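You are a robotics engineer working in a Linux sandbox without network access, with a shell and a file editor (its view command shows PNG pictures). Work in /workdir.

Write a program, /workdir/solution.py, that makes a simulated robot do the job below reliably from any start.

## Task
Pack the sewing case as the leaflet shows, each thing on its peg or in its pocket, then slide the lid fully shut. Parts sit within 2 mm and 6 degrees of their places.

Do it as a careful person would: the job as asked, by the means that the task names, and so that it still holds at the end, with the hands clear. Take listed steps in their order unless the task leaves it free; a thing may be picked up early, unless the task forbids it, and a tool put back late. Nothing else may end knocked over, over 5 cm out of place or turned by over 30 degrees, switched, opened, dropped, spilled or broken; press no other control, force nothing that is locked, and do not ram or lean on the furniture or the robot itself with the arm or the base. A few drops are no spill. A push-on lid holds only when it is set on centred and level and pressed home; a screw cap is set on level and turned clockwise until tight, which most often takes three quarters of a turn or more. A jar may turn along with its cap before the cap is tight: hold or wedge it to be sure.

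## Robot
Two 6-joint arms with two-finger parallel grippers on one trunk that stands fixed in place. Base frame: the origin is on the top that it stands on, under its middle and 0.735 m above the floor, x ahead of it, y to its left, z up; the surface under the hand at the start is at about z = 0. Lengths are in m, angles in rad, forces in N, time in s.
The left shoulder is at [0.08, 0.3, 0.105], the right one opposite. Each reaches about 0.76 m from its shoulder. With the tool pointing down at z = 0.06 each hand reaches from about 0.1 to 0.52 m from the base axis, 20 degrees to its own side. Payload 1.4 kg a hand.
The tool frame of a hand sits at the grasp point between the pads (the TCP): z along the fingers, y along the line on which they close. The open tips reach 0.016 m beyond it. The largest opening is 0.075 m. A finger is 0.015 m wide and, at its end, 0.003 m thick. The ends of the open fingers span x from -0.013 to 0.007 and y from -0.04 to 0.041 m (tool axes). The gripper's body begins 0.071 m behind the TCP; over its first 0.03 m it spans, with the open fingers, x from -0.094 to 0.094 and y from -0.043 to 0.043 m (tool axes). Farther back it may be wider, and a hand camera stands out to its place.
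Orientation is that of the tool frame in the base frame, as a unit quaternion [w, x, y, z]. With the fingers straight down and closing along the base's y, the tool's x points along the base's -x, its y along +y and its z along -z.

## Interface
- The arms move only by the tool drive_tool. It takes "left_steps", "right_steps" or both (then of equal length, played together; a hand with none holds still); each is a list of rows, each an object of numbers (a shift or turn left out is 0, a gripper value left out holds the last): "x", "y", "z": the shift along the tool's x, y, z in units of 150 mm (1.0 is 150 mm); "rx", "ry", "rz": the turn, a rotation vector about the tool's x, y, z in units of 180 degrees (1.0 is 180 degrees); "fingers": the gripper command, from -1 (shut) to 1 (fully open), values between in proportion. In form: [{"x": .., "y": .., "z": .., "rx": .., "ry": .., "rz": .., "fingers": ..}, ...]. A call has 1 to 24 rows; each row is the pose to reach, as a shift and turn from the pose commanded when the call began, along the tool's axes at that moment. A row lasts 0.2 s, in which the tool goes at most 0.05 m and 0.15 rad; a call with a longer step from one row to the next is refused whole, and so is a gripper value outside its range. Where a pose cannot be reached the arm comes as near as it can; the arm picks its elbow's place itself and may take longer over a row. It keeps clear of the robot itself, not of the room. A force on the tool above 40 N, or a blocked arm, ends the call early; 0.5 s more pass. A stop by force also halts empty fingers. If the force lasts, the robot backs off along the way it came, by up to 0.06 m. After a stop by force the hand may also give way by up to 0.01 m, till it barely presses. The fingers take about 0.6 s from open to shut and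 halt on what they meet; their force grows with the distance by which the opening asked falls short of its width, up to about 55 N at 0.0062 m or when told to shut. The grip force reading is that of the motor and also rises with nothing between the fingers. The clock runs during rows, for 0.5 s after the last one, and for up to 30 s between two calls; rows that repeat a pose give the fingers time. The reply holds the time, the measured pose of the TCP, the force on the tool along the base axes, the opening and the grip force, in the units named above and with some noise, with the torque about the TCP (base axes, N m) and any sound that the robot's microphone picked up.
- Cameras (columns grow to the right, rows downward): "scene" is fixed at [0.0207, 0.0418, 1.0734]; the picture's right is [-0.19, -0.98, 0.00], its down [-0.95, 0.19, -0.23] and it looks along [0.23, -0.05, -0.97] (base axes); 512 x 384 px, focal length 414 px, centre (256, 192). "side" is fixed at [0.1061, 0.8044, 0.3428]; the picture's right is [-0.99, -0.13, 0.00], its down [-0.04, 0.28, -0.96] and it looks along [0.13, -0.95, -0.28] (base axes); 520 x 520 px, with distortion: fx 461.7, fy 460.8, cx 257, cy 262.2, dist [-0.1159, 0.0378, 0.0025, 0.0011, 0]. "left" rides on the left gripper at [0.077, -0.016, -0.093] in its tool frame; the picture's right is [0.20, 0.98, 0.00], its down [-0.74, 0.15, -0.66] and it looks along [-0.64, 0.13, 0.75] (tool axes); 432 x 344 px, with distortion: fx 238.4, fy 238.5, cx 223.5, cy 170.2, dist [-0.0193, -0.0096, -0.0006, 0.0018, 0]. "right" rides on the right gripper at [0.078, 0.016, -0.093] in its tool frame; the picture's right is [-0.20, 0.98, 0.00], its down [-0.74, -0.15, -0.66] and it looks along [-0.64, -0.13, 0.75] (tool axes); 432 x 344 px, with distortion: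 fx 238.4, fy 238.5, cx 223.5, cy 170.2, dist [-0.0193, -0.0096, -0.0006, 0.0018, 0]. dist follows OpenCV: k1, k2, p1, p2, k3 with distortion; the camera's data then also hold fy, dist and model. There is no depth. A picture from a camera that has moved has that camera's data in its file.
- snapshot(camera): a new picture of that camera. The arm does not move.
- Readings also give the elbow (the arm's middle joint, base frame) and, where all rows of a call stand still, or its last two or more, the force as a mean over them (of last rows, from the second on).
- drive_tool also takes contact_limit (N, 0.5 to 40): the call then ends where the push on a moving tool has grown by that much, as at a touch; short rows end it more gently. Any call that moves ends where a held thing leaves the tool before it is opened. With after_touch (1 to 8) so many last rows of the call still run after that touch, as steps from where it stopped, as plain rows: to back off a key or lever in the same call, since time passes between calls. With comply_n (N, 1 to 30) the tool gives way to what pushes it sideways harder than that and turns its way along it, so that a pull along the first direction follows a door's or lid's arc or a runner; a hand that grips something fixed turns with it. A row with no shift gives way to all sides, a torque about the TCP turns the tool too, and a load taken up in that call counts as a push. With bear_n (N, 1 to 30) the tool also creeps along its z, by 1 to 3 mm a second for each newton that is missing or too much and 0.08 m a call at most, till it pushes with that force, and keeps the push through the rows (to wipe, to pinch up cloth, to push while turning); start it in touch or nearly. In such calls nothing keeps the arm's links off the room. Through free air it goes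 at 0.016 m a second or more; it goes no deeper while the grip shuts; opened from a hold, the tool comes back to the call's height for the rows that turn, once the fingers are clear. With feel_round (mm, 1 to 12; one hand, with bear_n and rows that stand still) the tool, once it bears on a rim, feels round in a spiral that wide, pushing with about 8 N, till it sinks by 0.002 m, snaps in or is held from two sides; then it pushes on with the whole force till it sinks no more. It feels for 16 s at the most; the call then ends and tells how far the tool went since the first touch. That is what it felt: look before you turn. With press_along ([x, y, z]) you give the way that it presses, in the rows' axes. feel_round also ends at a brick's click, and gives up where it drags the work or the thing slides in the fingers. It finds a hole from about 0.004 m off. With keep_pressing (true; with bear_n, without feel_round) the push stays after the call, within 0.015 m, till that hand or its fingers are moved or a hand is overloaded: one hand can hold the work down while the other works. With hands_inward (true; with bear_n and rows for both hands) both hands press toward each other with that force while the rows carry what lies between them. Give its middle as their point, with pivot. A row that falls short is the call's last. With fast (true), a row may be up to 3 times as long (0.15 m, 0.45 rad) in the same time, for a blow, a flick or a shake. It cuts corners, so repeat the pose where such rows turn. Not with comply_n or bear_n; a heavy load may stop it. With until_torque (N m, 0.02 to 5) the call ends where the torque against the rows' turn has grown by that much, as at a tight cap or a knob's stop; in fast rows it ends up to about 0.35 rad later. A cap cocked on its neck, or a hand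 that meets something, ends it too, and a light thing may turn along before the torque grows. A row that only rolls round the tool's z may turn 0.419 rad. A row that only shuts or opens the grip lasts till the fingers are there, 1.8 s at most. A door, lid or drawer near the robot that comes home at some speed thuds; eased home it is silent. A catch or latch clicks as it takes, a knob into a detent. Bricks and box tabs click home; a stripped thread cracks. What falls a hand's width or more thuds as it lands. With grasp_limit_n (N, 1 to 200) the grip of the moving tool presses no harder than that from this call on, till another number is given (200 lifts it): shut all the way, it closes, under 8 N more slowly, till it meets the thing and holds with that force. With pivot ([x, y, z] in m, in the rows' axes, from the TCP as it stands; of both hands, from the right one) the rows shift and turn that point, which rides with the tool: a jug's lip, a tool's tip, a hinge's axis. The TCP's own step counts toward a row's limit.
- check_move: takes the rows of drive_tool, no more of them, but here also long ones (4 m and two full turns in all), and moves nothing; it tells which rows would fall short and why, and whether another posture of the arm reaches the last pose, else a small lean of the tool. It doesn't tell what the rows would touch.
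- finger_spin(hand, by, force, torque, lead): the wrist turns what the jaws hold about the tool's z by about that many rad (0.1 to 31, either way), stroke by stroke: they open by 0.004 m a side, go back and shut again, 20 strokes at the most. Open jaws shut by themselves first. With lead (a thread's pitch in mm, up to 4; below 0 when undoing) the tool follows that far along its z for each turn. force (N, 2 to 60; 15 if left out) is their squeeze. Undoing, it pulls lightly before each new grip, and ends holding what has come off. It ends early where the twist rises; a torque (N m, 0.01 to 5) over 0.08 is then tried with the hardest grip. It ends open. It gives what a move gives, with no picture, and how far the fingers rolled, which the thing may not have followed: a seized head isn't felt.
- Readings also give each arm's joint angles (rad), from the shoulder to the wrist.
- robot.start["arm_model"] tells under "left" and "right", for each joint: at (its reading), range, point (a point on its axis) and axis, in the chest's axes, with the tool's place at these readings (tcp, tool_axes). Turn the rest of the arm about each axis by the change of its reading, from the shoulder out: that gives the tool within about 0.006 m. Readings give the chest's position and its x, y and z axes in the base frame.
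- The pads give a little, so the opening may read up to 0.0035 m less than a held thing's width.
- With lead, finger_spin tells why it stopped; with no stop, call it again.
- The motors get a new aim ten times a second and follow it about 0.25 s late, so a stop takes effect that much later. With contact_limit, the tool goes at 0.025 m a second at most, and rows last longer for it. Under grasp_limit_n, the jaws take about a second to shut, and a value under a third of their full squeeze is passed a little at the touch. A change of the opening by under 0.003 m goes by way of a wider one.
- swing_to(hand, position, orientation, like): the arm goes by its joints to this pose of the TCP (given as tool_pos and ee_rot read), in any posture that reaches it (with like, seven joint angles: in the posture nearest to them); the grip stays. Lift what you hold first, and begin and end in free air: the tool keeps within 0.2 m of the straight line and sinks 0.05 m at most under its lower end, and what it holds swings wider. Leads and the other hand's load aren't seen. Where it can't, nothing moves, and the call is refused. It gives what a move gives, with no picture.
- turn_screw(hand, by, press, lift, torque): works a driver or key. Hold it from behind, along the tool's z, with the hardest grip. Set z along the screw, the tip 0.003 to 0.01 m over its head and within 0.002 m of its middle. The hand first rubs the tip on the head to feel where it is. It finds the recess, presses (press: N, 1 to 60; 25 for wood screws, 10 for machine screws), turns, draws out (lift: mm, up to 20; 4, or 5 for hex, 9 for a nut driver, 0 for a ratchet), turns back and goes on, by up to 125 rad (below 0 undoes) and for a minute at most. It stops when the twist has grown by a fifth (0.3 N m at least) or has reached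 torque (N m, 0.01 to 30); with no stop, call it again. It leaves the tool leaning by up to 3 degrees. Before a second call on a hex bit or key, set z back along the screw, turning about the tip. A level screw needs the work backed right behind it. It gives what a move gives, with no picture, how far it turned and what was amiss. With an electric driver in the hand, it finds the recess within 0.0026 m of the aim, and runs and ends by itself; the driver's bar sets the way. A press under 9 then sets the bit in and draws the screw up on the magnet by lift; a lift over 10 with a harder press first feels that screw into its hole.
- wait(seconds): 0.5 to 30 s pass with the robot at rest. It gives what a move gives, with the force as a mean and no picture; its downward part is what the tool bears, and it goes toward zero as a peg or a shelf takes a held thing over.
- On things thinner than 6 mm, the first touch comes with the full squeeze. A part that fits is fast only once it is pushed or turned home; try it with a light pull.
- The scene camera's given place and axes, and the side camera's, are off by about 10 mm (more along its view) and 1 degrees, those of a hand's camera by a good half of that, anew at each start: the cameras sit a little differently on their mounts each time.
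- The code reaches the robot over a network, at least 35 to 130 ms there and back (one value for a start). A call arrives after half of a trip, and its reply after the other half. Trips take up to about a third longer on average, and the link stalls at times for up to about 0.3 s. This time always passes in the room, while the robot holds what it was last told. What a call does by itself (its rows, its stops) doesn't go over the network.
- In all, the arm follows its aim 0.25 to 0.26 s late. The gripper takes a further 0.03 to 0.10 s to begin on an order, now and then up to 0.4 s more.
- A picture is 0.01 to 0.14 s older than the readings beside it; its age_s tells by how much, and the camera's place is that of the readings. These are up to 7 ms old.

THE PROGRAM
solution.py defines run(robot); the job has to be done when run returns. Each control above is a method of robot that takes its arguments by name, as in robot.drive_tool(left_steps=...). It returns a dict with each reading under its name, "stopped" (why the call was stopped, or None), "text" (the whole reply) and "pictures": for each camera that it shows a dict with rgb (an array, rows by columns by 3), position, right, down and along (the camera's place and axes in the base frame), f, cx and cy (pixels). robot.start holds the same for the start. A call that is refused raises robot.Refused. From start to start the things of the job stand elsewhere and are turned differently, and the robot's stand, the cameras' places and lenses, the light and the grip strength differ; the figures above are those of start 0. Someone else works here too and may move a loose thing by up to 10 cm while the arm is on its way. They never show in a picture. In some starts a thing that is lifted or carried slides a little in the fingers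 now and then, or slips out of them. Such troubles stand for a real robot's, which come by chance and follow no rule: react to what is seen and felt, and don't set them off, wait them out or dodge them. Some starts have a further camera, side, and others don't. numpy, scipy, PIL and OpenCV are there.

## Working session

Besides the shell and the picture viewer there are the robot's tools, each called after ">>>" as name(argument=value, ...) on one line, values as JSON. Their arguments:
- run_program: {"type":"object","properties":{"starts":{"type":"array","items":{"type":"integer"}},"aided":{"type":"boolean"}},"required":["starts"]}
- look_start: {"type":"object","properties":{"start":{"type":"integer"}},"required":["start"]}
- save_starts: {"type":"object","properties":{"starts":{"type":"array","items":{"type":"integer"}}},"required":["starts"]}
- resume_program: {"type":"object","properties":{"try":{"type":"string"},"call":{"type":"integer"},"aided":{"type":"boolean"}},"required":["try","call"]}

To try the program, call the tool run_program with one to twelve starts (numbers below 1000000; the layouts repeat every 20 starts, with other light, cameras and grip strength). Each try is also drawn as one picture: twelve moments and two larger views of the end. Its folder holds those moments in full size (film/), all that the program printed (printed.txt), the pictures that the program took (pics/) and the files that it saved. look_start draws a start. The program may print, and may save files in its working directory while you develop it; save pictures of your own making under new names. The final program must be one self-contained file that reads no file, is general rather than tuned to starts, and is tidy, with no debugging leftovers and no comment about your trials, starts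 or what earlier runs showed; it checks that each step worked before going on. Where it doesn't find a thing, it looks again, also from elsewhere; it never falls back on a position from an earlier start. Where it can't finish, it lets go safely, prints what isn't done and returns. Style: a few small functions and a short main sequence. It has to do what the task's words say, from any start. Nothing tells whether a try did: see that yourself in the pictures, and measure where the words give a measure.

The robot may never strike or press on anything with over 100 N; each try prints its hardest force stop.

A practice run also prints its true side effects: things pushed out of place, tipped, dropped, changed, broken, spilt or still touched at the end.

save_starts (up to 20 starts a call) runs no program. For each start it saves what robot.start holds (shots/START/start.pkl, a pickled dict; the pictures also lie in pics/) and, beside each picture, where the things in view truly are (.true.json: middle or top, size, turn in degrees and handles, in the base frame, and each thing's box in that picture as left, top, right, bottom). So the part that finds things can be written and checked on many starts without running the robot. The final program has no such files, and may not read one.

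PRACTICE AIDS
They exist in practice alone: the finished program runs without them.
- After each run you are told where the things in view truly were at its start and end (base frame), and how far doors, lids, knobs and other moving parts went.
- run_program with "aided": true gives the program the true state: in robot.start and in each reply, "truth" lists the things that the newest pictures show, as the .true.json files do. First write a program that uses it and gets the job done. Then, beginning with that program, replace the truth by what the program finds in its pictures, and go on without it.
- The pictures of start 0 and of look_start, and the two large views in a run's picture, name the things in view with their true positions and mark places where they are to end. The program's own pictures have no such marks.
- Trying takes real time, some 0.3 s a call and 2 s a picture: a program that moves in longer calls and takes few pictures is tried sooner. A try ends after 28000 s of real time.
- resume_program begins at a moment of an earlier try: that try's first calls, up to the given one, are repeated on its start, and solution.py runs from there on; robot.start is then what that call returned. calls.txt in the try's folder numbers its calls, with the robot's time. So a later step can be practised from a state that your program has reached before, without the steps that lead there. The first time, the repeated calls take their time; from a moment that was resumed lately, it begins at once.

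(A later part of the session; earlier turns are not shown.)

```bash
cd /workdir && sed -n 1200,1666p solution.py
```

```text
        cost += weight * is_hidden(arm, raised(poses, aiming), raised(bench.seat(part), up)[:3, 3], bench.poses[CASE])
    return cost


def lean_costs(bench, part):
    """What it costs each arm to put a part into the case, for each lean of the grip."""
    holds = inv(grips(part, np.eye(4))[:, 0])
    return {arm: np.array([placing_costs(bench, arm, part, hold).min() for hold in holds]) + 3 * (LEANS - 0.1) ** 2
            for arm in bench.arms}


def part_prospects(bench, part, ways):
    """The cost of what follows each way of taking a part, for each arm."""
    if is_toppled(part, bench.poses[part]):
        slant = np.arccos(-ways[..., 2, 2]) / DEG
        return {arm: np.where(slant < 62, (slant - 50) / 3, 15 + abs(slant - 90) / 10) for arm in bench.arms}
    direct = lean_costs(bench, part)
    detour = np.min(list(direct.values())) + DETOUR + 3 * LEANS ** 2
    return {arm: np.minimum(direct[arm], detour)[:, None] for arm in bench.arms}


def levelled(pose):
    """The pose without a tilt that is too small to be believed."""
    axis = pose[:3, np.abs(pose[2, :3]).argmax()]
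    error = between(axis * np.sign(axis[2]), Z)
    return frame(pose[:3, 3], rot(error * (norm(error) < 6 * DEG)) @ pose[:3, :3])


def grip_options(bench, thing, prospects):
    """All ways in which either arm could take a thing."""
    pose = levelled(bench.poses[thing])
    if thing.is_round and thing is not LID and not is_toppled(thing, pose):
        pose = frame(pose[:3, 3], rot(between(Z, pose[:3, 2])))
    later, options = prospects(bench, thing, grips(thing, pose)), []
    for (extra, spare, cant, twist), arm in product(STYLES if thing in PARTS else STYLES[:1], bench.arms):
        poses = pose @ grips(thing, pose, cant, twist)
        opening = width_between_pads(thing, inv(poses[0, 0]) @ pose) + spare * MM
        if opening < FULL_OPENING:
            cost = extra + later[arm] + awkwardness(arm, poses, opening, bench.obstacles(thing), 25 * MM)
            cost += bench.staleness(poses)
            options += [Option(cost[index], arm, poses[index], opening) for index in zip(*np.nonzero(cost < np.inf))]
    return options


def inspect(bench, arm, thing):
    """Measure a thing, its neighbours and the case in the hand's picture; returns whether the thing is there."""
    view = arm.look()
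    for other, pose in bench.poses.items():
        if other is not thing and (other is CASE or distance(bench.poses[thing][:3, 3], boxes(other, pose)) < 0.07):
            bench.recognise(view, other)
    return bench.recognise(view, thing)


def reach_for(bench, thing, prospects):
    """Look at a thing from just above it and bring the open fingers close; returns the arm and its goal."""
    bench.calibrate()
    for attempt in range(6):
        plan = bench.cheapest(grip_options(bench, thing, prospects))
        if not plan:
            raise Trouble(f"no hand can take the {thing.name}")
        arm = plan.arm
        arm.travel(raised(plan.tool, HOVER), FULL_OPENING)
        if not inspect(bench, arm, thing):
            bench.locate(thing)
            continue
        grip = bench.cheapest([way for way in grip_options(bench, thing, prospects)
                               if way.arm is arm and way.cost < plan.cost + 2 + attempt and alike(way.tool, plan.tool)])
        if grip:
            bench.tried.append(grip.tool)
            arm.follow([arm.chain.eased(raised(grip.tool, HOVER))], grip.opening)
            arm.glide(raised(grip.tool, 20 * MM), 0.1)
            arm.settle(raised(grip.tool, 18 * MM), 2 * MM)
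            return arm, grip.tool
    raise Trouble(f"the {thing.name} does not stay where it was seen")


def take(bench, thing, prospects):
    """Grip a thing; returns the arm."""
    arm, tool = reach_for(bench, thing, prospects)
    arm.settle(tool, MM)
    opening, hold = arm.opening, inv(arm.pose) @ levelled(bench.poses[thing])
    arm.grip(0, 20 if thing in PARTS else 45)
    if abs(arm.opening + MM - width_between_pads(thing, hold)) > 4.5 * MM:
        arm.grip(opening)
        arm.travel(raised(tool, HOVER))
        raise Trouble(f"the fingers missed the {thing.name}")
    arm.load, arm.hold, arm.source = thing, squared(thing, hold) if thing in PARTS else hold, bench.poses[thing]
    return arm


def watch_load(bench, arm):
    """Take a picture and measure the held thing in it."""
    view = arm.look()
    score, hold = refine_held(view, arm.load, arm.pose, arm.hold, bench.others(arm.load))
    if score < (GLIMPSED if arm.load is LID else TRACKED) or arm.opening < width_between_pads(arm.load, hold) - 6 * MM:
        raise Trouble(f"the {arm.load.name} is not properly in the fingers")
    arm.hold, bench.poses[arm.load] = hold, arm.pose @ hold
    return view


def watch_load_and_case(bench, arm):
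    if not bench.recognise(watch_load(bench, arm), CASE):
        raise Trouble("the case is not where it was")


def let_go(bench, arm):
    """Ease off, open a little and draw the fingers up."""
    bench.poses[arm.load], arm.load = arm.pose @ arm.hold, None
    arm.follow([arm.pose])
    arm.grip(arm.opening + NARROW + MM)
    arm.glide(arm.chain.eased(raised(arm.pose, 25 * MM)))


def resting_places(bench, part):
    """Free, even places on the table, and for each heading the cost of packing the part from there."""
    spots, radius = TABLE[25:220:12, 60:-60:12].reshape(-1, 3), norm(part.corners[:, :2], axis=1).max()
    inside = np.minimum(spots[:, :2] - bench.mat[0], bench.mat[1] - spots[:, :2]).min(1)
    spots = spots + np.outer(inside > 0, Z * MAT_TOP)
    room = distance(spots + Z * 8 * MM, bench.obstacles(part)) - radius
    keep = (room > 12 * MM) & (np.abs(inside) > radius + 8 * MM)
    extra = 8 * np.exp(-room / 0.02) + 4 * np.exp((radius - np.abs(inside)) / 0.01) + 3 * (inside < 0)
    spots, extra = spots[keep], extra[keep]
    poses = np.array([[frame(Z * 0.06, pointing(yaw, lean)) for yaw in ALL_ROUND] for lean in LEANS])
    poses = np.array([frame(spot) @ poses for spot in spots])
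    costs = []
    for arm, later in lean_costs(bench, part).items():
        cramped = 20 * np.exp((0.15 - norm(spots - arm.chain.base, axis=1)) / 0.03)
        strain = 10 * np.exp(-arm.chain.margin(poses).clip(-0.2) / 0.04)
        costs.append((later[:, None] + strain).min(1) + cramped[:, None])
    costs = np.min(costs, axis=0)
    for shift in range(len(ALL_ROUND)) if part.is_round else [len(ALL_ROUND) // 2]:
        costs = np.minimum(costs, np.roll(costs, shift, axis=1))
    return spots, costs + extra[:, None]


def choose_rest(bench, arm):
    """The tool pose that sets the held part where it can be taken well: upright if possible, else on its side."""
    part, leans = arm.load, np.arange(-44, 45, 2) * DEG
    slants = np.array([tilt(frame(axes=pointing(0, lean)) @ arm.hold) for lean in leans]) / DEG
    slants = np.where(slants < 23, slants, 90 + abs(slants - 90))
    spots, later = resting_places(bench, part)
    corners, poses, costs = part.corners, [], []
    for k, yaw in product(slants.argsort()[:6], ALL_ROUND):
        pose = frame(axes=pointing(yaw, leans[k])) @ arm.hold
        foot = [*pose[:2, 3], apply(pose, corners)[:, 2].min()]
        poses += [frame(spot - foot) @ pose for spot in spots]
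        costs.append(later[:, round(heading(pose[:3, 0]) / ALL_ROUND[1])] + slants[k] / 4)
    poses, costs = np.array(poses) @ inv(arm.hold), np.ravel(costs)
    costs += 100 * (arm.chain.margin(raised(poses, 25 * MM)) < 0.03) + 3 * apart(poses, arm.pose)
    costs += 20 * part.corners.max() * norm(poses - arm.pose, axis=(1, 2))
    best = costs.argsort()[:3000]
    poses, costs = poses[best], costs[best] + bench.staleness(poses[best])
    costs += awkwardness(arm, poses, arm.opening + NARROW, bench.obstacles(part), 25 * MM)
    ever_sparser = costs.argsort()[np.arange(int(len(costs) ** 0.5)) ** 2]
    rest = bench.cheapest([Option(costs[k], arm, poses[k]) for k in ever_sparser if costs[k] < np.inf])
    return rest.tool if rest else arm.source @ inv(arm.hold)


def set_aside(bench, arm):
    tool = arm.source @ inv(arm.hold) if arm.load is LID else choose_rest(bench, arm)
    bench.tried.append(tool)
    arm.travel(raised(tool, 20 * MM))
    arm.settle(raised(tool, 8 * MM), 3 * MM)
    arm.glide(raised(tool, -4 * MM), 0.02)
    let_go(bench, arm)


# ---------------------------------------------------------------- packing

def looks_seated(bench, view, part):
    """Whether a picture shows the part in its place, leaving aside errors along the line of sight."""
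    if not bench.recognise(view, CASE):
        return False
    seat = bench.seat(part)
    sight = rot(between(Z, unit((seat - view.pose)[:3, 3])))
    score, pose = measure(view, part, seat, square(0, 1), (1.5, 1.5, 0.1, 2, 2, 1), bench.others(part), sight)
    return score > GLIMPSED and norm((pose - seat)[:3, 3]) < 1.5 * MM


def is_seated(bench, view, part):
    """Check a packed part in this picture, and in a second one from the side."""
    place = bench.seat(part)[:3, 3]
    across = unit((view.pose[:3, 3] - place) * [1, 1, 0])
    return looks_seated(bench, view, part) and looks_seated(bench, bench.look_at(place, across=across), part)


def lower_in(arm, goal, stroke):
    """Lower the held part into its place, unless it catches on the way; returns whether it went home."""
    arm.settle(raised(goal, stroke + 2 * MM), 0.6 * MM)
    arm.glide(raised(goal, stroke - 8 * MM), 0.02)
    if arm.pose[2, 3] - goal[2, 3] > stroke - 2.5 * MM:
        return False
    below = raised(arm.pose, goal[2, 3] - arm.pose[2, 3])
    arm.glide(raised(below, -7 * MM), 0.02)
    return arm.pose[2, 3] - goal[2, 3] < 1.8 * MM


def bring_over(bench, arm):
    """Carry the held part over its place; returns which of its seats to use, or None if the grip suits none."""
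    part, choice = arm.load, None
    for _ in range(5):
        costs = placing_costs(bench, arm, part, arm.hold)
        if not costs.min() < np.min(list(lean_costs(bench, part).values())) + DETOUR + 2:
            return None
        goals = placings(part, bench.poses[CASE], arm.hold)
        if choice is not None and costs[choice] < costs.min() + 1 and apart(goals[choice], arm.pose) < 25 * MM:
            return choice
        choice = costs.argmin()
        arm.travel(raised(goals[choice], TRAVEL_HEIGHT - goals[choice][2, 3]))
        watch_load_and_case(bench, arm)
    raise Trouble("the case does not stay where it was seen")


def insert(bench, arm, choice):
    """Aim the held part by eye and lower it; where it catches, aim a little to one side."""
    part = arm.load
    goal = placings(part, bench.poses[CASE], arm.hold)[choice]
    arm.follow([arm.chain.eased(raised(goal, arm.aim[2, 3] - goal[2, 3]))])
    arm.glide(arm.chain.eased(raised(goal, 35 * MM)), 0.1)
    for attempt in range(14):
        arm.settle(raised(goal, (part.stroke + 5) * MM), 2 * MM)
        watch_load_and_case(bench, arm)
        goal = placings(part, bench.poses[CASE], arm.hold)[choice]
        if apart(goal, arm.pose) > 15 * MM or np.isinf(placing_costs(bench, arm, part, arm.hold)[choice]):
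            raise Trouble(f"the {part.name} is not over its place")
        aside = frame(rot(Z * 2.4 * attempt) @ X * 0.55 * MM * attempt ** 0.5)
        if apart(goal, arm.pose) < 4 * MM and lower_in(arm, aside @ goal, part.stroke * MM):
            return let_go(bench, arm)
    raise Trouble(f"the {part.name} does not go in")


def pack(bench, part):
    """One go at packing a part; returns whether it is then seen in its place.

    A part that lay on its side, or could only be taken awkwardly, is merely stood somewhere better."""
    if apart(bench.poses[part], bench.seat(part)) < 8 * MM:
        if is_seated(bench, bench.look_at(bench.seat(part)[:3, 3]), part):
            return True
    arm = take(bench, part, part_prospects)
    askew = tilt(inv(arm.pose @ arm.hold) @ levelled(arm.source)) > 8 * DEG
    choice = None if askew or is_toppled(part, arm.source) else bring_over(bench, arm)
    if choice is None:
        arm.travel(raised(arm.pose, max(0, 0.07 - arm.pose[2, 3])))
        watch_load(bench, arm)
        set_aside(bench, arm)
        return False
    insert(bench, arm, choice)
    arm.travel(raised(arm.pose, TRAVEL_HEIGHT - arm.pose[2, 3]))
    return is_seated(bench, arm.look(), part)


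# ---------------------------------------------------------------- the lid

ENTRY = 211 * MM    # this far out, the lid's front edge lies on the open end of the grooves
GUIDED = 184 * MM   # from here on, the grooves hold the lid
OVERRUN = 24 * MM   # takes up the play between the open fingers and the give of the arm
LIFT = 25 * MM
# The lid hovers, dips its near edge between the grooves, bears against that side and is pressed flat:
# its shift sideways and upward in mm, and its roll and pitch in degrees.
LAYING = [(14, 19, 4, 1.5), (-2, 2.5, 4, 1.5), (-11, 2, 4, 1.5), (-8, -1, -0.8, -1.3)]


def lid_pose(case, lid, shift=(0, 0, 0), spin=(0, 0, 0)):
    """The lid's pose shifted and turned from shut, along the case's axes, whichever way round is nearer."""
    return case @ frame(mm(*LID.seat) + shift, rot(spin)) @ turn(Z * np.pi * (case[:3, 0] @ lid[:3, 0] < 0))


def lid_gap(bench):
    """How far the lid stands open in its grooves; infinite if it is not in them."""
    lid = inv(bench.poses[CASE]) @ bench.poses[LID]
    out, aside, above = lid[:3, 3] - mm(*LID.seat)
    flat = abs(lid[0, 0]) > np.cos(5 * DEG) and abs(lid[2, 1]) < 2.5 * DEG
    return out if flat and -8 * MM < out < GUIDED and abs(aside) < 15 * MM and abs(above) < 8 * MM else np.inf


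def roomy_pose(bench):
    """The case as it stands if the lid has room to enter, else brought between the arms and turned until it has."""
    pose = case = levelled(bench.poses[CASE])
    rim = lattice(np.linspace(-0.111, 0.111, 7), np.linspace(-0.079, 0.079, 5), [-0.015])
    spots = np.array([[np.mean(bench.mat, axis=0)[0] + 0.01, max(y, case[1, 3]), case[2, 3]] for y in mm(0, 30, 60)])
    spot = spots[distance(spots, boxes(LID, bench.poses[LID])).clip(None, 0.15).argmax()]
    for share in (0, 0.5, 0.8, 1):
        if share:
            pose = frame(spot, rot(Z * share * wrap(heading(-Y) - heading(case[:3, 0]))) @ case[:3, :3])
        if distance(apply(lid_pose(pose, pose, X * ENTRY), rim), bench.fixtures()).min() > (15 + 60 * share) * MM:
            break
    return pose


def path_costs(bench, poses, ways, style):
    """For each arm and each way of holding a thing, the cost of taking it through these poses."""
    return {arm: style + sum(awkwardness(arm, pose @ ways, 25 * MM, bench.fixtures(), LIFT) for pose in poses)
            for arm in bench.arms}


def case_path(bench):
    begin, end = levelled(bench.poses[CASE]), roomy_pose(bench)
    return [blend(frame(end[:3, 3], begin[:3, :3]), end, share) for share in (0, 0.5, 1)]


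def case_prospects(bench, _, ways):
    return path_costs(bench, case_path(bench), ways, 5 * LEANS[:, None] ** 2)


def entry_prospects(bench, _, ways):
    """Prefer grips in which the camera sees the case past the fingers."""
    case, lid = levelled(bench.poses[CASE]), levelled(bench.poses[LID])
    path = [lid_pose(case, lid, X * out) for out in (ENTRY, GUIDED - 30 * MM)]
    facing = np.abs(heading(-(inv(case) @ path[0] @ ways)[..., :3, 0]))
    style = 10 * (facing - 130 * DEG) ** 2 + 6 * (facing < 118 * DEG) + 12 * (LEANS[:, None] - 20 * DEG) ** 2
    return path_costs(bench, path + [raised(lid, path[0][2, 3] - lid[2, 3])], ways, style)


def push_prospects(bench, _, ways):
    """A pad must face the way that the lid slides."""
    style = 200 * ways[..., 1, 1] ** 2 + 8 * LEANS[:, None] ** 2
    return path_costs(bench, [lid_pose(levelled(bench.poses[CASE]), bench.poses[LID], -X * OVERRUN)], ways, style)


def turn_case(bench):
    """Slide the case round by its wall."""
    arm = take(bench, CASE, case_prospects)
    for pose in case_path(bench):
        arm.glide(pose @ inv(arm.hold), 0.04)
    let_go(bench, arm)
    bench.locate(CASE)


def holding_lid(bench, arm, out, aside, up, roll=0, pitch=0):
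    """The tool pose that holds the lid so; sideways and roll count toward the side away from the camera."""
    case, lid = bench.poses[CASE], bench.poses[LID]
    far = -np.sign((inv(case) @ lid_pose(case, lid) @ inv(arm.hold))[1, 0])
    return lid_pose(case, lid, [out, *mm(far * aside, up)], (X * far * roll + Y * pitch) * DEG) @ inv(arm.hold)


def carry_lid(bench, arm):
    """Lift the lid level, turn it where it has room, and hold it over the open end of the grooves."""
    goal = holding_lid(bench, arm, ENTRY, 0, LIFT / MM)
    begin = raised(arm.pose, goal[2, 3] - arm.pose[2, 3])
    middle = np.r_[np.mean(bench.mat, axis=0)[0], (begin + goal)[1:3, 3] / 2]
    arm.glide(begin, 0.1)
    arm.follow([arm.chain.eased(frame(middle, pose[:3, :3])) for pose in (begin, goal)] + [goal])
    watch_load_and_case(bench, arm)


def feed_lid(bench, arm):
    """Move the lid in by steps, set straight at each; returns whether the grooves then hold it."""
    last = np.inf
    while True:
        watch_load_and_case(bench, arm)
        lid = inv(bench.poses[CASE]) @ bench.poses[LID]
        out = lid[0, 3] - LID.seat[0] * MM
        if out < GUIDED - 12 * MM or out > last - 3 * MM or abs(lid[2, 1]) > 2.5 * DEG:
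            return lid_gap(bench) < GUIDED
        arm.glide(holding_lid(bench, arm, out - 20 * MM, 0, -2, -0.3, 0), 0.02)
        last = out


def lay_lid(bench, arm):
    """Lay the held lid between the grooves and feed it in; where it catches, try a little higher or lower."""
    for higher in (0, 0, 2, -2, 3.5, 0):
        arm.settle(holding_lid(bench, arm, ENTRY, *LAYING[0]), 3 * MM)
        watch_load_and_case(bench, arm)
        if apart(arm.pose, holding_lid(bench, arm, ENTRY, *LAYING[0])) < 8 * MM:
            for aside, up, roll, pitch in LAYING[1:]:
                arm.glide(holding_lid(bench, arm, ENTRY, aside, up + higher, roll, pitch), 0.012)
            if feed_lid(bench, arm):
                return
            arm.glide(holding_lid(bench, arm, ENTRY, 0, 3))
    raise Trouble("the lid does not enter its grooves")


def start_lid(bench):
    """Take the lid by its knob and lead it in until the grooves hold it."""
    arm = take(bench, LID, entry_prospects)
    if np.isinf(lid_gap(bench)):
        carry_lid(bench, arm)
        lay_lid(bench, arm)
    let_go(bench, arm)


def push_lid(bench):
    """Push the knob along with one finger, since a gripped lid would wedge, and ease it home."""
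    arm, tool = reach_for(bench, LID, push_prospects)
    gap, along = lid_gap(bench), -levelled(bench.poses[CASE])[:3, 0]
    if np.isinf(gap):
        raise Trouble("the lid is not in its grooves")
    tool = raised(tool, 4 * MM) @ frame(mm(4, 0, 0))
    arm.settle(tool, 2 * MM)
    arm.glide(frame(along * gap) @ tool)
    arm.glide(frame(along * (gap + OVERRUN)) @ tool, 0.015)
    play = arm.opening / 2 - LID.half[0]
    bench.poses[LID] = frame(along * min(gap, along @ (arm.pose - tool)[:3, 3] - play)) @ bench.poses[LID]
    arm.glide(frame(-along * play) @ arm.pose)


def is_shut(bench):
    """Fit the case and the shut lid as one, then let each find its own place along the grooves."""
    view = bench.look_at(apply(bench.poses[CASE], mm(30, 0, 40)), 0.07)
    case = refine(view, bench.case_with(LID), bench.poses[CASE], 20 * MM)[1]
    bodies = {CASE: case, LID: lid_pose(case, case)}
    scores, poses = zip(*[measure(view, thing, bodies[thing], square(0, 1), (4, 0.3, 0.3, 0.2, 0.2, 0.2),
                                  [(other.solids, bodies[other])], case[:3, :3])
                          for thing, other in ((CASE, LID), (LID, CASE))])
    return min(scores) > GLIMPSED and (poses[1] - lid_pose(*poses))[:3, 3] @ case[:3, 0] < 1.5 * MM


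def shut(bench, _):
    """One go at shutting the lid; returns whether it is then seen shut."""
    if np.isinf(lid_gap(bench)):
        if not np.allclose(roomy_pose(bench), levelled(bench.poses[CASE])):
            turn_case(bench)
            return False
        start_lid(bench)
    push_lid(bench)
    if not is_shut(bench):
        raise Trouble("the lid is not seen shut")
    return True


# ---------------------------------------------------------------- the job

def empty_hands(bench):
    """Put down whatever is still held."""
    for arm in bench.arms:
        if arm.load is CASE or arm.load is LID and lid_gap(bench) < GUIDED:
            let_go(bench, arm)
        elif arm.load and arm.opening > 8 * MM:
            set_aside(bench, arm)
        elif arm.load:
            bench.poses[arm.load], arm.load = arm.pose @ arm.hold, None


def persist(bench, step, thing):
    """Repeat a step until it has worked; after a mishap, put things down and look again first."""
    mishap = False
    for _ in range(10):
        try:
            if mishap:
                empty_hands(bench)
                bench.locate(CASE)
                bench.locate(thing)
            mishap = False
            if step(bench, thing):
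                return
        except (Trouble, bench.robot.Refused) as trouble:
            print("Trying again:", trouble)
            mishap = True
    raise Lost(f"the {thing.name} would not go into its place")


def run(robot):
    bench = Bench(robot)
    try:
        bench.survey()
        for part in PARTS:
            persist(bench, pack, part)
            bench.note_packed(part)
        persist(bench, shut, LID)
    except (Trouble, Lost, robot.Refused) as trouble:
        missing = [thing.name for thing in (*PARTS, LID) if thing not in bench.packed]
        print(f"Stopped because {trouble}. Not in place: {', '.join(missing)}.")
    try:
        empty_hands(bench)
        bench.clear_for(None)
    except (Trouble, robot.Refused) as trouble:
        print("The hands could not be cleared:", trouble)
```

>>> run_program(starts=[200,201,202,203,204,205,206,207,208,209,210,211])

```text
start 200: the program ran to its end; ended at 561 s after 327 calls; force stops 0; side effects: none; picture: runs/034_start200/film.png
truly, at the start (base frame, m): wooden sewing case middle [0.385, -0.033, 0.035], turned -90.0 degrees; red cotton reel middle [0.38, 0.231, 0.021], turned 157.0 degrees; blue cotton reel middle [0.502, -0.174, 0.021], turned 155.0 degrees; china thimble middle [0.407, 0.167, 0.018], turned 82.0 degrees; tomato pincushion middle [0.185, 0.162, 0.021], turned 155.0 degrees; round pocket tape middle [0.177, -0.328, 0.014], turned 10.0 degrees; beeswax block middle [0.391, 0.307, 0.017], turned -52.0 degrees; green needle case middle [0.25, -0.023, 0.014], turned 177.0 degrees; sliding lid middle [0.328, -0.399, 0.019], turned 91.0 degrees; sewing case project board middle [0.355, -0.063, 0.003], turned -90.0 degrees; sewing case leaflet middle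 [0.643, -0.121, 0.133], turned -90.0 degrees
truly, at the end (base frame, m): wooden sewing case middle [0.385, -0.033, 0.035], turned -90.0 degrees; red cotton reel middle [0.421, 0.04, 0.035], turned 84.0 degrees; blue cotton reel middle [0.421, -0.011, 0.035], turned 171.0 degrees; china thimble middle [0.426, -0.052, 0.032], turned 15.0 degrees; tomato pincushion middle [0.408, -0.095, 0.029], turned 83.0 degrees; round pocket tape middle [0.358, 0.031, 0.023], turned 10.0 degrees; beeswax block middle [0.38, -0.033, 0.026], turned -89.0 degrees; green needle case middle [0.34, -0.068, 0.022], turned -162.0 degrees; sliding lid middle [0.385, -0.037, 0.066], turned 90.0 degrees; sewing case project board middle [0.355, -0.063, 0.003], turned -90.0 degrees
Trying again: the case is not where it was

start 201: the program ran to its end; ended at 492 s after 305 calls; force stops 0; side effects: none; picture: runs/034_start201/film.png
truly, at the start (base frame, m): wooden sewing case middle [0.367, 0.05, 0.035], turned -91.0 degrees; red cotton reel middle [0.407, 0.458, 0.015], turned 166.0 degrees; blue cotton reel middle [0.183, -0.036, 0.021], turned 90.0 degrees; china thimble middle [0.238, 0.223, 0.018], turned -64.0 degrees; tomato pincushion middle [0.195, 0.155, 0.023], turned 146.0 degrees; round pocket tape middle [0.224, -0.126, 0.017], turned -85.0 degrees; beeswax block middle [0.347, 0.324, 0.02], turned -7.0 degrees; green needle case middle [0.232, 0.061, 0.014], turned 178.0 degrees; sliding lid middle [0.38, -0.284, 0.019], turned -71.0 degrees; sewing case project board middle [0.337, 0.02, 0.003], turned -91.0 degrees; sewing case leaflet middle [0.631, 0.016, 0.133], turned -89.0 degrees
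truly, at the end (base frame, m): wooden sewing case middle [0.367, 0.05, 0.035], turned -91.0 degrees; red cotton reel middle [0.404, 0.121, 0.035], turned 46.0 degrees; blue cotton reel middle [0.403, 0.071, 0.035], turned 148.0 degrees; china thimble middle [0.406, 0.03, 0.032], turned -5.0 degrees; tomato pincushion middle [0.388, -0.013, 0.029], turned 102.0 degrees; round pocket tape middle [0.339, 0.113, 0.023], turned -159.0 degrees; beeswax block middle [0.361, 0.05, 0.026], turned -90.0 degrees; green needle case middle [0.321, 0.015, 0.022], turned -163.0 degrees; sliding lid middle [0.367, 0.046, 0.066], turned -91.0 degrees; sewing case project board middle [0.337, 0.02, 0.003], turned -91.0 degrees

start 202: the program ran to its end; ended at 481 s after 279 calls; force stops 0; side effects: none; picture: runs/034_start202/film.png
truly, at the start (base frame, m): wooden sewing case middle [0.385, -0.08, 0.035], turned -90.0 degrees; red cotton reel middle [0.479, 0.122, 0.021], turned -94.0 degrees; blue cotton reel middle [0.196, -0.075, 0.021], turned 92.0 degrees; china thimble middle [0.346, 0.188, 0.018], turned -61.0 degrees; tomato pincushion middle [0.152, 0.074, 0.017], turned 115.0 degrees; round pocket tape middle [0.246, -0.44, 0.017], turned 93.0 degrees; beeswax block middle [0.407, 0.252, 0.018], turned 129.0 degrees; green needle case middle [0.25, -0.07, 0.014], turned 180.0 degrees; sliding lid middle [0.415, -0.338, 0.019], turned -90.0 degrees; sewing case project board middle [0.355, -0.11, 0.003], turned -90.0 degrees; sewing case leaflet middle [0.637, -0.157, 0.133], turned -90.0 degrees; folded pink t-shirt middle [0.247, 0.695, 0.031], turned -89.0 degrees; folded pink t-shirt middle [0.25, 0.699, 0.01], turned -91.0 degrees
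truly, at the end (base frame, m): wooden sewing case middle [0.385, -0.08, 0.035], turned -90.0 degrees; red cotton reel middle [0.421, -0.008, 0.035], turned -141.0 degrees; blue cotton reel middle [0.421, -0.058, 0.035], turned 47.0 degrees; china thimble middle [0.426, -0.1, 0.032], turned -22.0 degrees; tomato pincushion middle [0.406, -0.142, 0.029], turned 99.0 degrees; round pocket tape middle [0.357, -0.016, 0.023], turned 79.0 degrees; beeswax block middle [0.379, -0.08, 0.026], turned 90.0 degrees; green needle case middle [0.339, -0.116, 0.022], turned -163.0 degrees; sliding lid middle [0.385, -0.084, 0.066], turned -90.0 degrees; folded pink t-shirt middle [0.247, 0.695, 0.031], turned -89.0 degrees; folded pink t-shirt middle [0.25, 0.699, 0.01], turned -91.0 degrees; sewing case project board middle [0.355, -0.11, 0.003], turned -90.0 degrees

start 203: the program ran to its end; ended at 539 s after 326 calls; force stops 0; side effects: none; picture: runs/034_start203/film.png
truly, at the start (base frame, m): wooden sewing case middle [0.385, -0.03, 0.035], turned -90.0 degrees; red cotton reel middle [0.41, 0.378, 0.015], turned 102.0 degrees; blue cotton reel middle [0.198, -0.389, 0.021], turned 9.0 degrees; china thimble middle [0.288, 0.278, 0.018], turned -141.0 degrees; tomato pincushion middle [0.479, 0.284, 0.023], turned -104.0 degrees; round pocket tape middle [0.117, -0.044, 0.011], turned -107.0 degrees; beeswax block middle [0.221, 0.17, 0.02], turned -37.0 degrees; green needle case middle [0.25, -0.02, 0.014], turned -175.0 degrees; sliding lid middle [0.4, -0.312, 0.019], turned 94.0 degrees; sewing case project board middle [0.355, -0.06, 0.003], turned -90.0 degrees; sewing case leaflet middle [0.631, -0.016, 0.133], turned -89.0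 degrees
truly, at the end (base frame, m): wooden sewing case middle [0.385, -0.03, 0.035], turned -90.0 degrees; red cotton reel middle [0.421, 0.042, 0.035], turned -16.0 degrees; blue cotton reel middle [0.421, -0.008, 0.035], turned 101.0 degrees; china thimble middle [0.425, -0.051, 0.032], turned -112.0 degrees; tomato pincushion middle [0.406, -0.092, 0.029], turned -177.0 degrees; round pocket tape middle [0.357, 0.034, 0.023], turned -75.0 degrees; beeswax block middle [0.379, -0.03, 0.026], turned -90.0 degrees; green needle case middle [0.339, -0.066, 0.022], turned -162.0 degrees; sliding lid middle [0.385, -0.034, 0.066], turned 90.0 degrees; folded pink t-shirt middle [0.247, 0.745, 0.031], turned -89.0 degrees; sewing case project board middle [0.355, -0.06, 0.003], turned -90.0 degrees
Trying again: the fingers missed the red reel

start 204: the program ran to its end; ended at 535 s after 305 calls; force stops 0; side effects: none; picture: runs/034_start204/film.png
truly, at the start (base frame, m): wooden sewing case middle [0.335, 0.12, 0.035], turned -90.0 degrees; red cotton reel middle [0.282, 0.416, 0.021], turned 138.0 degrees; blue cotton reel middle [0.155, -0.047, 0.021], turned 178.0 degrees; china thimble middle [0.157, 0.039, 0.018], turned 176.0 degrees; tomato pincushion middle [0.185, 0.383, 0.023], turned 18.0 degrees; round pocket tape middle [0.2, -0.164, 0.017], turned 111.0 degrees; beeswax block middle [0.184, 0.457, 0.014], turned -9.0 degrees; green needle case middle [0.2, 0.13, 0.014], turned -177.0 degrees; sliding lid middle [0.365, -0.138, 0.019], turned -90.0 degrees; sewing case project board middle [0.305, 0.09, 0.003], turned -90.0 degrees; sewing case leaflet middle [0.585, 0.077, 0.133], turned -90.0 degrees
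truly, at the end (base frame, m): wooden sewing case middle [0.335, 0.12, 0.035], turned -90.0 degrees; red cotton reel middle [0.371, 0.192, 0.035], turned 20.0 degrees; blue cotton reel middle [0.371, 0.142, 0.035], turned -105.0 degrees; china thimble middle [0.375, 0.1, 0.032], turned -113.0 degrees; tomato pincushion middle [0.357, 0.057, 0.029], turned -147.0 degrees; round pocket tape middle [0.307, 0.184, 0.023], turned 125.0 degrees; beeswax block middle [0.329, 0.12, 0.026], turned -89.0 degrees; green needle case middle [0.289, 0.085, 0.022], turned -162.0 degrees; sliding lid middle [0.335, 0.116, 0.066], turned -90.0 degrees; sewing case project board middle [0.305, 0.09, 0.003], turned -90.0 degrees

start 205: the program ran to its end; ended at 558 s after 334 calls; force stops 0; side effects: none; picture: runs/034_start205/film.png
truly, at the start (base frame, m): wooden sewing case middle [0.36, 0.013, 0.035], turned -106.0 degrees; red cotton reel middle [0.393, 0.23, 0.021], turned 89.0 degrees; blue cotton reel middle [0.123, -0.021, 0.018], turned -119.0 degrees; china thimble middle [0.15, 0.134, 0.018], turned -131.0 degrees; tomato pincushion middle [0.435, 0.332, 0.021], turned 155.0 degrees; round pocket tape middle [0.182, -0.154, 0.017], turned 126.0 degrees; beeswax block middle [0.139, 0.218, 0.019], turned -129.0 degrees; green needle case middle [0.196, 0.021, 0.014], turned -178.0 degrees; sliding lid middle [0.357, -0.271, 0.019], turned -82.0 degrees; sewing case project board middle [0.3, -0.022, 0.003], turned -91.0 degrees; sewing case leaflet middle [0.591, 0.009, 0.133], turned -92.0 degrees
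truly, at the end (base frame, m): wooden sewing case middle [0.36, 0.013, 0.035], turned -106.0 degrees; red cotton reel middle [0.414, 0.072, 0.035], turned -1.0 degrees; blue cotton reel middle [0.401, 0.024, 0.035], turned -167.0 degrees; china thimble middle [0.392, -0.017, 0.032], turned -121.0 degrees; tomato pincushion middle [0.363, -0.053, 0.029], turned -9.0 degrees; round pocket tape middle [0.35, 0.082, 0.023], turned -148.0 degrees; beeswax block middle [0.354, 0.015, 0.026], turned -106.0 degrees; green needle case middle [0.305, -0.008, 0.022], turned -172.0 degrees; sliding lid middle [0.358, 0.009, 0.066], turned -106.0 degrees; folded pink t-shirt middle [0.197, 0.795, 0.031], turned -89.0 degrees; folded pink t-shirt middle [0.2, 0.799, 0.01], turned -91.0 degrees; sewing case project board middle [0.3, -0.022, 0.003], turned -91.0 degrees

start 206: the program ran to its end; ended at 510 s after 299 calls; force stops 0; side effects: none; picture: runs/034_start206/film.png
truly, at the start (base frame, m): wooden sewing case middle [0.375, 0.052, 0.035], turned -92.0 degrees; red cotton reel middle [0.473, 0.442, 0.015], turned 175.0 degrees; blue cotton reel middle [0.244, -0.052, 0.021], turned -50.0 degrees; china thimble middle [0.343, 0.332, 0.018], turned 178.0 degrees; tomato pincushion middle [0.206, 0.21, 0.023], turned 145.0 degrees; round pocket tape middle [0.211, -0.29, 0.017], turned -162.0 degrees; beeswax block middle [0.44, 0.353, 0.02], turned 85.0 degrees; green needle case middle [0.241, 0.068, 0.014], turned 174.0 degrees; sliding lid middle [0.382, -0.291, 0.019], turned 176.0 degrees; sewing case project board middle [0.344, 0.024, 0.003], turned -92.0 degrees; sewing case leaflet middle [0.637, 0.008, 0.133], turned -90.0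 degrees
truly, at the end (base frame, m): wooden sewing case middle [0.375, 0.053, 0.035], turned -92.0 degrees; red cotton reel middle [0.414, 0.123, 0.035], turned 68.0 degrees; blue cotton reel middle [0.412, 0.073, 0.035], turned -53.0 degrees; china thimble middle [0.414, 0.031, 0.032], turned 175.0 degrees; tomato pincushion middle [0.395, -0.011, 0.029], turned 128.0 degrees; round pocket tape middle [0.349, 0.118, 0.023], turned 136.0 degrees; beeswax block middle [0.369, 0.053, 0.026], turned -92.0 degrees; green needle case middle [0.328, 0.018, 0.022], turned -164.0 degrees; sliding lid middle [0.375, 0.049, 0.066], turned 88.0 degrees; sewing case project board middle [0.344, 0.024, 0.003], turned -92.0 degrees

start 207: the program ran to its end; ended at 591 s after 339 calls; force stops 0; side effects: none; picture: runs/034_start207/film.png
truly, at the start (base frame, m): wooden sewing case middle [0.385, -0.03, 0.035], turned -90.0 degrees; red cotton reel middle [0.44, 0.156, 0.021], turned 98.0 degrees; blue cotton reel middle [0.288, -0.182, 0.021], turned 16.0 degrees; china thimble middle [0.109, 0.007, 0.012], turned 143.0 degrees; tomato pincushion middle [0.363, 0.228, 0.023], turned 135.0 degrees; round pocket tape middle [0.147, -0.124, 0.011], turned -125.0 degrees; beeswax block middle [0.254, 0.058, 0.02], turned -28.0 degrees; green needle case middle [0.25, -0.02, 0.014], turned -175.0 degrees; sliding lid middle [0.398, -0.317, 0.019], turned -5.0 degrees; sewing case project board middle [0.355, -0.06, 0.003], turned -90.0 degrees; sewing case leaflet middle [0.64, -0.073, 0.133], turned -92.0 degrees
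truly, at the end (base frame, m): wooden sewing case middle [0.385, -0.03, 0.035], turned -90.0 degrees; red cotton reel middle [0.421, 0.042, 0.035], turned 23.0 degrees; blue cotton reel middle [0.421, -0.008, 0.035], turned -25.0 degrees; china thimble middle [0.425, -0.05, 0.032], turned 68.0 degrees; tomato pincushion middle [0.407, -0.092, 0.029], turned 72.0 degrees; beeswax block middle [0.379, -0.03, 0.026], turned -90.0 degrees; green needle case middle [0.339, -0.066, 0.022], turned -162.0 degrees; sliding lid middle [0.385, -0.034, 0.066], turned -90.0 degrees; sewing case project board middle [0.355, -0.06, 0.003], turned -90.0 degrees

start 208: the program ran to its end; ended at 616 s after 375 calls; force stops 0; side effects: none; picture: runs/034_start208/film.png
truly, at the start (base frame, m): wooden sewing case middle [0.371, 0.05, 0.035], turned -90.0 degrees; red cotton reel middle [0.242, 0.344, 0.021], turned -106.0 degrees; blue cotton reel middle [0.228, -0.051, 0.021], turned -176.0 degrees; china thimble middle [0.471, 0.395, 0.009], turned 179.0 degrees; tomato pincushion middle [0.331, 0.386, 0.02], turned -5.0 degrees; round pocket tape middle [0.137, -0.135, 0.011], turned -83.0 degrees; beeswax block middle [0.444, 0.322, 0.02], turned 81.0 degrees; green needle case middle [0.236, 0.06, 0.014], turned -178.0 degrees; sliding lid middle [0.388, -0.305, 0.019], turned -105.0 degrees; sewing case project board middle [0.341, 0.02, 0.003], turned -90.0 degrees; sewing case leaflet middle [0.635, 0.004, 0.133], turned -88.0 degrees
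truly, at the end (base frame, m): wooden sewing case middle [0.371, 0.051, 0.035], turned -90.0 degrees; red cotton reel middle [0.407, 0.123, 0.035], turned 149.0 degrees; blue cotton reel middle [0.407, 0.072, 0.035], turned -102.0 degrees; china thimble middle [0.411, 0.031, 0.032], turned 174.0 degrees; tomato pincushion middle [0.394, -0.011, 0.029], turned -104.0 degrees; round pocket tape middle [0.343, 0.114, 0.023], turned 9.0 degrees; beeswax block middle [0.365, 0.051, 0.026], turned -90.0 degrees; green needle case middle [0.326, 0.015, 0.022], turned -162.0 degrees; sliding lid middle [0.372, 0.047, 0.066], turned -90.0 degrees; sewing case project board middle [0.341, 0.02, 0.003], turned -90.0 degrees
Trying again: the left arm stopped: stopped in row 1 (left hand): the held thing left the tool; the commanded pose is now the measured one

start 209: the program ran to its end; ended at 736 s after 486 calls; force stops 0; side effects: none; picture: runs/034_start209/film.png
truly, at the start (base frame, m): wooden sewing case middle [0.335, 0.02, 0.035], turned -90.0 degrees; red cotton reel middle [0.404, 0.18, 0.021], turned 96.0 degrees; blue cotton reel middle [0.135, -0.2, 0.019], turned 61.0 degrees; china thimble middle [0.201, -0.047, 0.018], turned -151.0 degrees; tomato pincushion middle [0.157, 0.18, 0.023], turned -99.0 degrees; round pocket tape middle [0.152, -0.273, 0.017], turned -19.0 degrees; beeswax block middle [0.228, 0.225, 0.02], turned -43.0 degrees; green needle case middle [0.2, 0.03, 0.014], turned -177.0 degrees; sliding lid middle [0.365, -0.238, 0.019], turned -90.0 degrees; sewing case leaflet middle [0.597, -0.086, 0.133], turned -90.0 degrees; sewing case project board middle [0.305, -0.01, 0.003], turned -90.0 degrees
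truly, at the end (base frame, m): wooden sewing case middle [0.335, 0.02, 0.035], turned -90.0 degrees; red cotton reel middle [0.371, 0.092, 0.035], turned -41.0 degrees; blue cotton reel middle [0.371, 0.042, 0.035], turned -148.0 degrees; china thimble middle [0.375, -0.001, 0.032], turned 118.0 degrees; tomato pincushion middle [0.356, -0.042, 0.029], turned -81.0 degrees; round pocket tape middle [0.307, 0.084, 0.023], turned -136.0 degrees; beeswax block middle [0.329, 0.019, 0.026], turned -90.0 degrees; green needle case middle [0.289, -0.016, 0.022], turned -163.0 degrees; sliding lid middle [0.335, 0.016, 0.066], turned -90.0 degrees; folded pink t-shirt middle [0.197, 0.795, 0.031], turned -89.0 degrees; folded pink t-shirt middle [0.2, 0.799, 0.01], turned -91.0 degrees; sewing case project board middle [0.305, -0.01, 0.003], turned -90.0 degrees
Trying again: the blue reel does not go in

start 210: the program ran to its end; ended at 644 s after 355 calls; force stops 0; side effects: none; picture: runs/034_start210/film.png
truly, at the start (base frame, m): wooden sewing case middle [0.39, -0.015, 0.035], turned 0.0 degrees; red cotton reel middle [0.345, 0.291, 0.021], turned -156.0 degrees; blue cotton reel middle [0.2, -0.048, 0.021], turned -91.0 degrees; china thimble middle [0.345, 0.111, 0.018], turned 79.0 degrees; tomato pincushion middle [0.212, 0.185, 0.023], turned 128.0 degrees; round pocket tape middle [0.251, -0.237, 0.017], turned 61.0 degrees; beeswax block middle [0.122, 0.039, 0.014], turned -118.0 degrees; green needle case middle [0.25, 0.03, 0.014], turned 159.0 degrees; sliding lid middle [0.398, -0.298, 0.019], turned 105.0 degrees; sewing case project board middle [0.355, -0.01, 0.003], turned -90.0 degrees; sewing case leaflet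 middle [0.637, -0.059, 0.133], turned -88.0 degrees
truly, at the end (base frame, m): wooden sewing case middle [0.37, 0.001, 0.035], turned -82.0 degrees; red cotton reel middle [0.396, 0.077, 0.035], turned 91.0 degrees; blue cotton reel middle [0.402, 0.028, 0.035], turned -143.0 degrees; china thimble middle [0.411, -0.014, 0.032], turned 17.0 degrees; tomato pincushion middle [0.4, -0.058, 0.029], turned 151.0 degrees; round pocket tape middle [0.333, 0.061, 0.023], turned 5.0 degrees; beeswax block middle [0.363, 0.0, 0.026], turned -82.0 degrees; green needle case middle [0.329, -0.041, 0.022], turned -158.0 degrees; sliding lid middle [0.37, -0.003, 0.066], turned 98.0 degrees; sewing case project board middle [0.355, -0.01, 0.003], turned -90.0 degrees

start 211: the program ran to its end; ended at 445 s after 283 calls; force stops 0; side effects: none; picture: runs/034_start211/film.png
truly, at the start (base frame, m): wooden sewing case middle [0.359, 0.039, 0.035], turned -90.0 degrees; red cotton reel middle [0.199, 0.319, 0.021], turned -70.0 degrees; blue cotton reel middle [0.189, 0.132, 0.021], turned 115.0 degrees; china thimble middle [0.251, 0.132, 0.018], turned -72.0 degrees; tomato pincushion middle [0.409, 0.227, 0.023], turned 121.0 degrees; round pocket tape middle [0.146, -0.014, 0.011], turned -166.0 degrees; beeswax block middle [0.423, 0.35, 0.02], turned -59.0 degrees; green needle case middle [0.224, 0.049, 0.014], turned -170.0 degrees; sliding lid middle [0.233, -0.322, 0.019], turned 71.0 degrees; sewing case project board middle [0.329, 0.009, 0.003], turned -90.0 degrees; sewing case leaflet middle [0.621, 0.032, 0.133], turned -90.0 degrees
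truly, at the end (base frame, m): wooden sewing case middle [0.359, 0.039, 0.035], turned -90.0 degrees; red cotton reel middle [0.395, 0.111, 0.035], turned -102.0 degrees; blue cotton reel middle [0.395, 0.061, 0.035], turned 161.0 degrees; china thimble middle [0.399, 0.019, 0.032], turned -44.0 degrees; tomato pincushion middle [0.381, -0.022, 0.029], turned 31.0 degrees; round pocket tape middle [0.331, 0.104, 0.023], turned -165.0 degrees; beeswax block middle [0.353, 0.039, 0.026], turned -90.0 degrees; green needle case middle [0.313, 0.003, 0.022], turned -162.0 degrees; sliding lid middle [0.359, 0.035, 0.066], turned 90.0 degrees; sewing case project board middle [0.329, 0.009, 0.003], turned -90.0 degrees
```

```bash
cd /workdir && cat mont.py; ls runs/034_start209 runs/034_start209/pics | head -150; sed -n 1,5p runs/034_start209/calls.txt | cut -c1-300
```

```text
import sys,glob,cv2,numpy as np
# mont.py RUN SCALE COLS idx... (indices into sorted pics, negative ok, a:b ranges)
run,sc,cols=sys.argv[1],float(sys.argv[2]),int(sys.argv[3])
F=sorted(glob.glob(glob.glob(f'runs/{run}*')[0]+'/pics/*.png'))
S=[]
for a in sys.argv[4:]:
    if ':' in a:
        x,y=a.split(':');S+=F[int(x) if x else None:int(y) if y else None]
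    else:S.append(F[int(a)])
I=[]
for f in S:
    im=cv2.resize(cv2.imread(f),(int(432*sc),int(344*sc)),interpolation=cv2.INTER_CUBIC)
    cv2.putText(im,'%d %s'%(F.index(f),f.split('/')[-1][:-4]),(4,14),0,.5,(0,255,255),1);I.append(im)
while len(I)%cols:I.append(0*I[0])
cv2.imwrite('v/a.png',np.vstack([np.hstack(I[i:i+cols]) for i in range(0,len(I),cols)]))
runs/034_start209:
calls.txt
film
film.png
pics
printed.txt
solution.py

runs/034_start209/pics:
000_left.json
000_left.png
000_right.json
000_right.png
000_scene.json
000_scene.png
000_side.json
000_side.png
006_scene.json
006_scene.png
010_left.json
010_left.png
015_right.json
015_right.png
022_left.json
022_left.png
028_right.json
028_right.png
032_right.json
032_right.png
037_left.json
037_left.png
041_left.json
041_left.png
045_left.json
045_left.png
055_left.json
055_left.png
059_left.json
059_left.png
069_left.json
069_left.png
073_left.json
073_left.png
078_right.json
078_right.png
088_right.json
088_right.png
092_right.json
092_right.png
109_right.json
109_right.png
123_right.json
123_right.png
131_right.json
131_right.png
143_right.json
143_right.png
154_right.json
154_right.png
163_right.json
163_right.png
172_right.json
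172_right.png
177_right.json
177_right.png
187_right.json
187_right.png
197_right.json
197_right.png
211_right.json
211_right.png
218_right.json
218_right.png
233_right.json
233_right.png
253_right.json
253_right.png
256_right.json
256_right.png
259_right.json
259_right.png
270_right.json
270_right.png
276_right.json
276_right.png
289_right.json
289_right.png
293_right.json
293_right.png
296_right.json
296_right.png
303_right.json
303_right.png
308_right.json
308_right.png
324_right.json
324_right.png
327_right.json
327_right.png
330_right.json
330_right.png
339_right.json
339_right.png
351_left.json
351_left.png
360_left.json
360_left.png
364_left.json
364_left.png
377_left.json
377_left.png
380_left.json
380_left.png
383_left.json
383_left.png
393_left.json
393_left.png
397_left.json
397_left.png
404_left.json
404_left.png
417_left.json
417_left.png
420_left.json
420_left.png
423_left.json
423_left.png
431_left.json
431_left.png
435_left.json
435_left.png
441_left.json
441_left.png
450_left.json
450_left.png
453_left.json
453_left.png
457_left.json
457_left.png
469_left.json
469_left.png
473_left.json
473_left.png
486_left.json
486_left.png
489_left.json
489_left.png
493_right.json
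493_right.png
503_right.json
1 1.6 s swing_to
2 3.2 s swing_to
3 6.4 s drive_tool
4 9.6 s drive_tool
5 9.6 s snapshot
```

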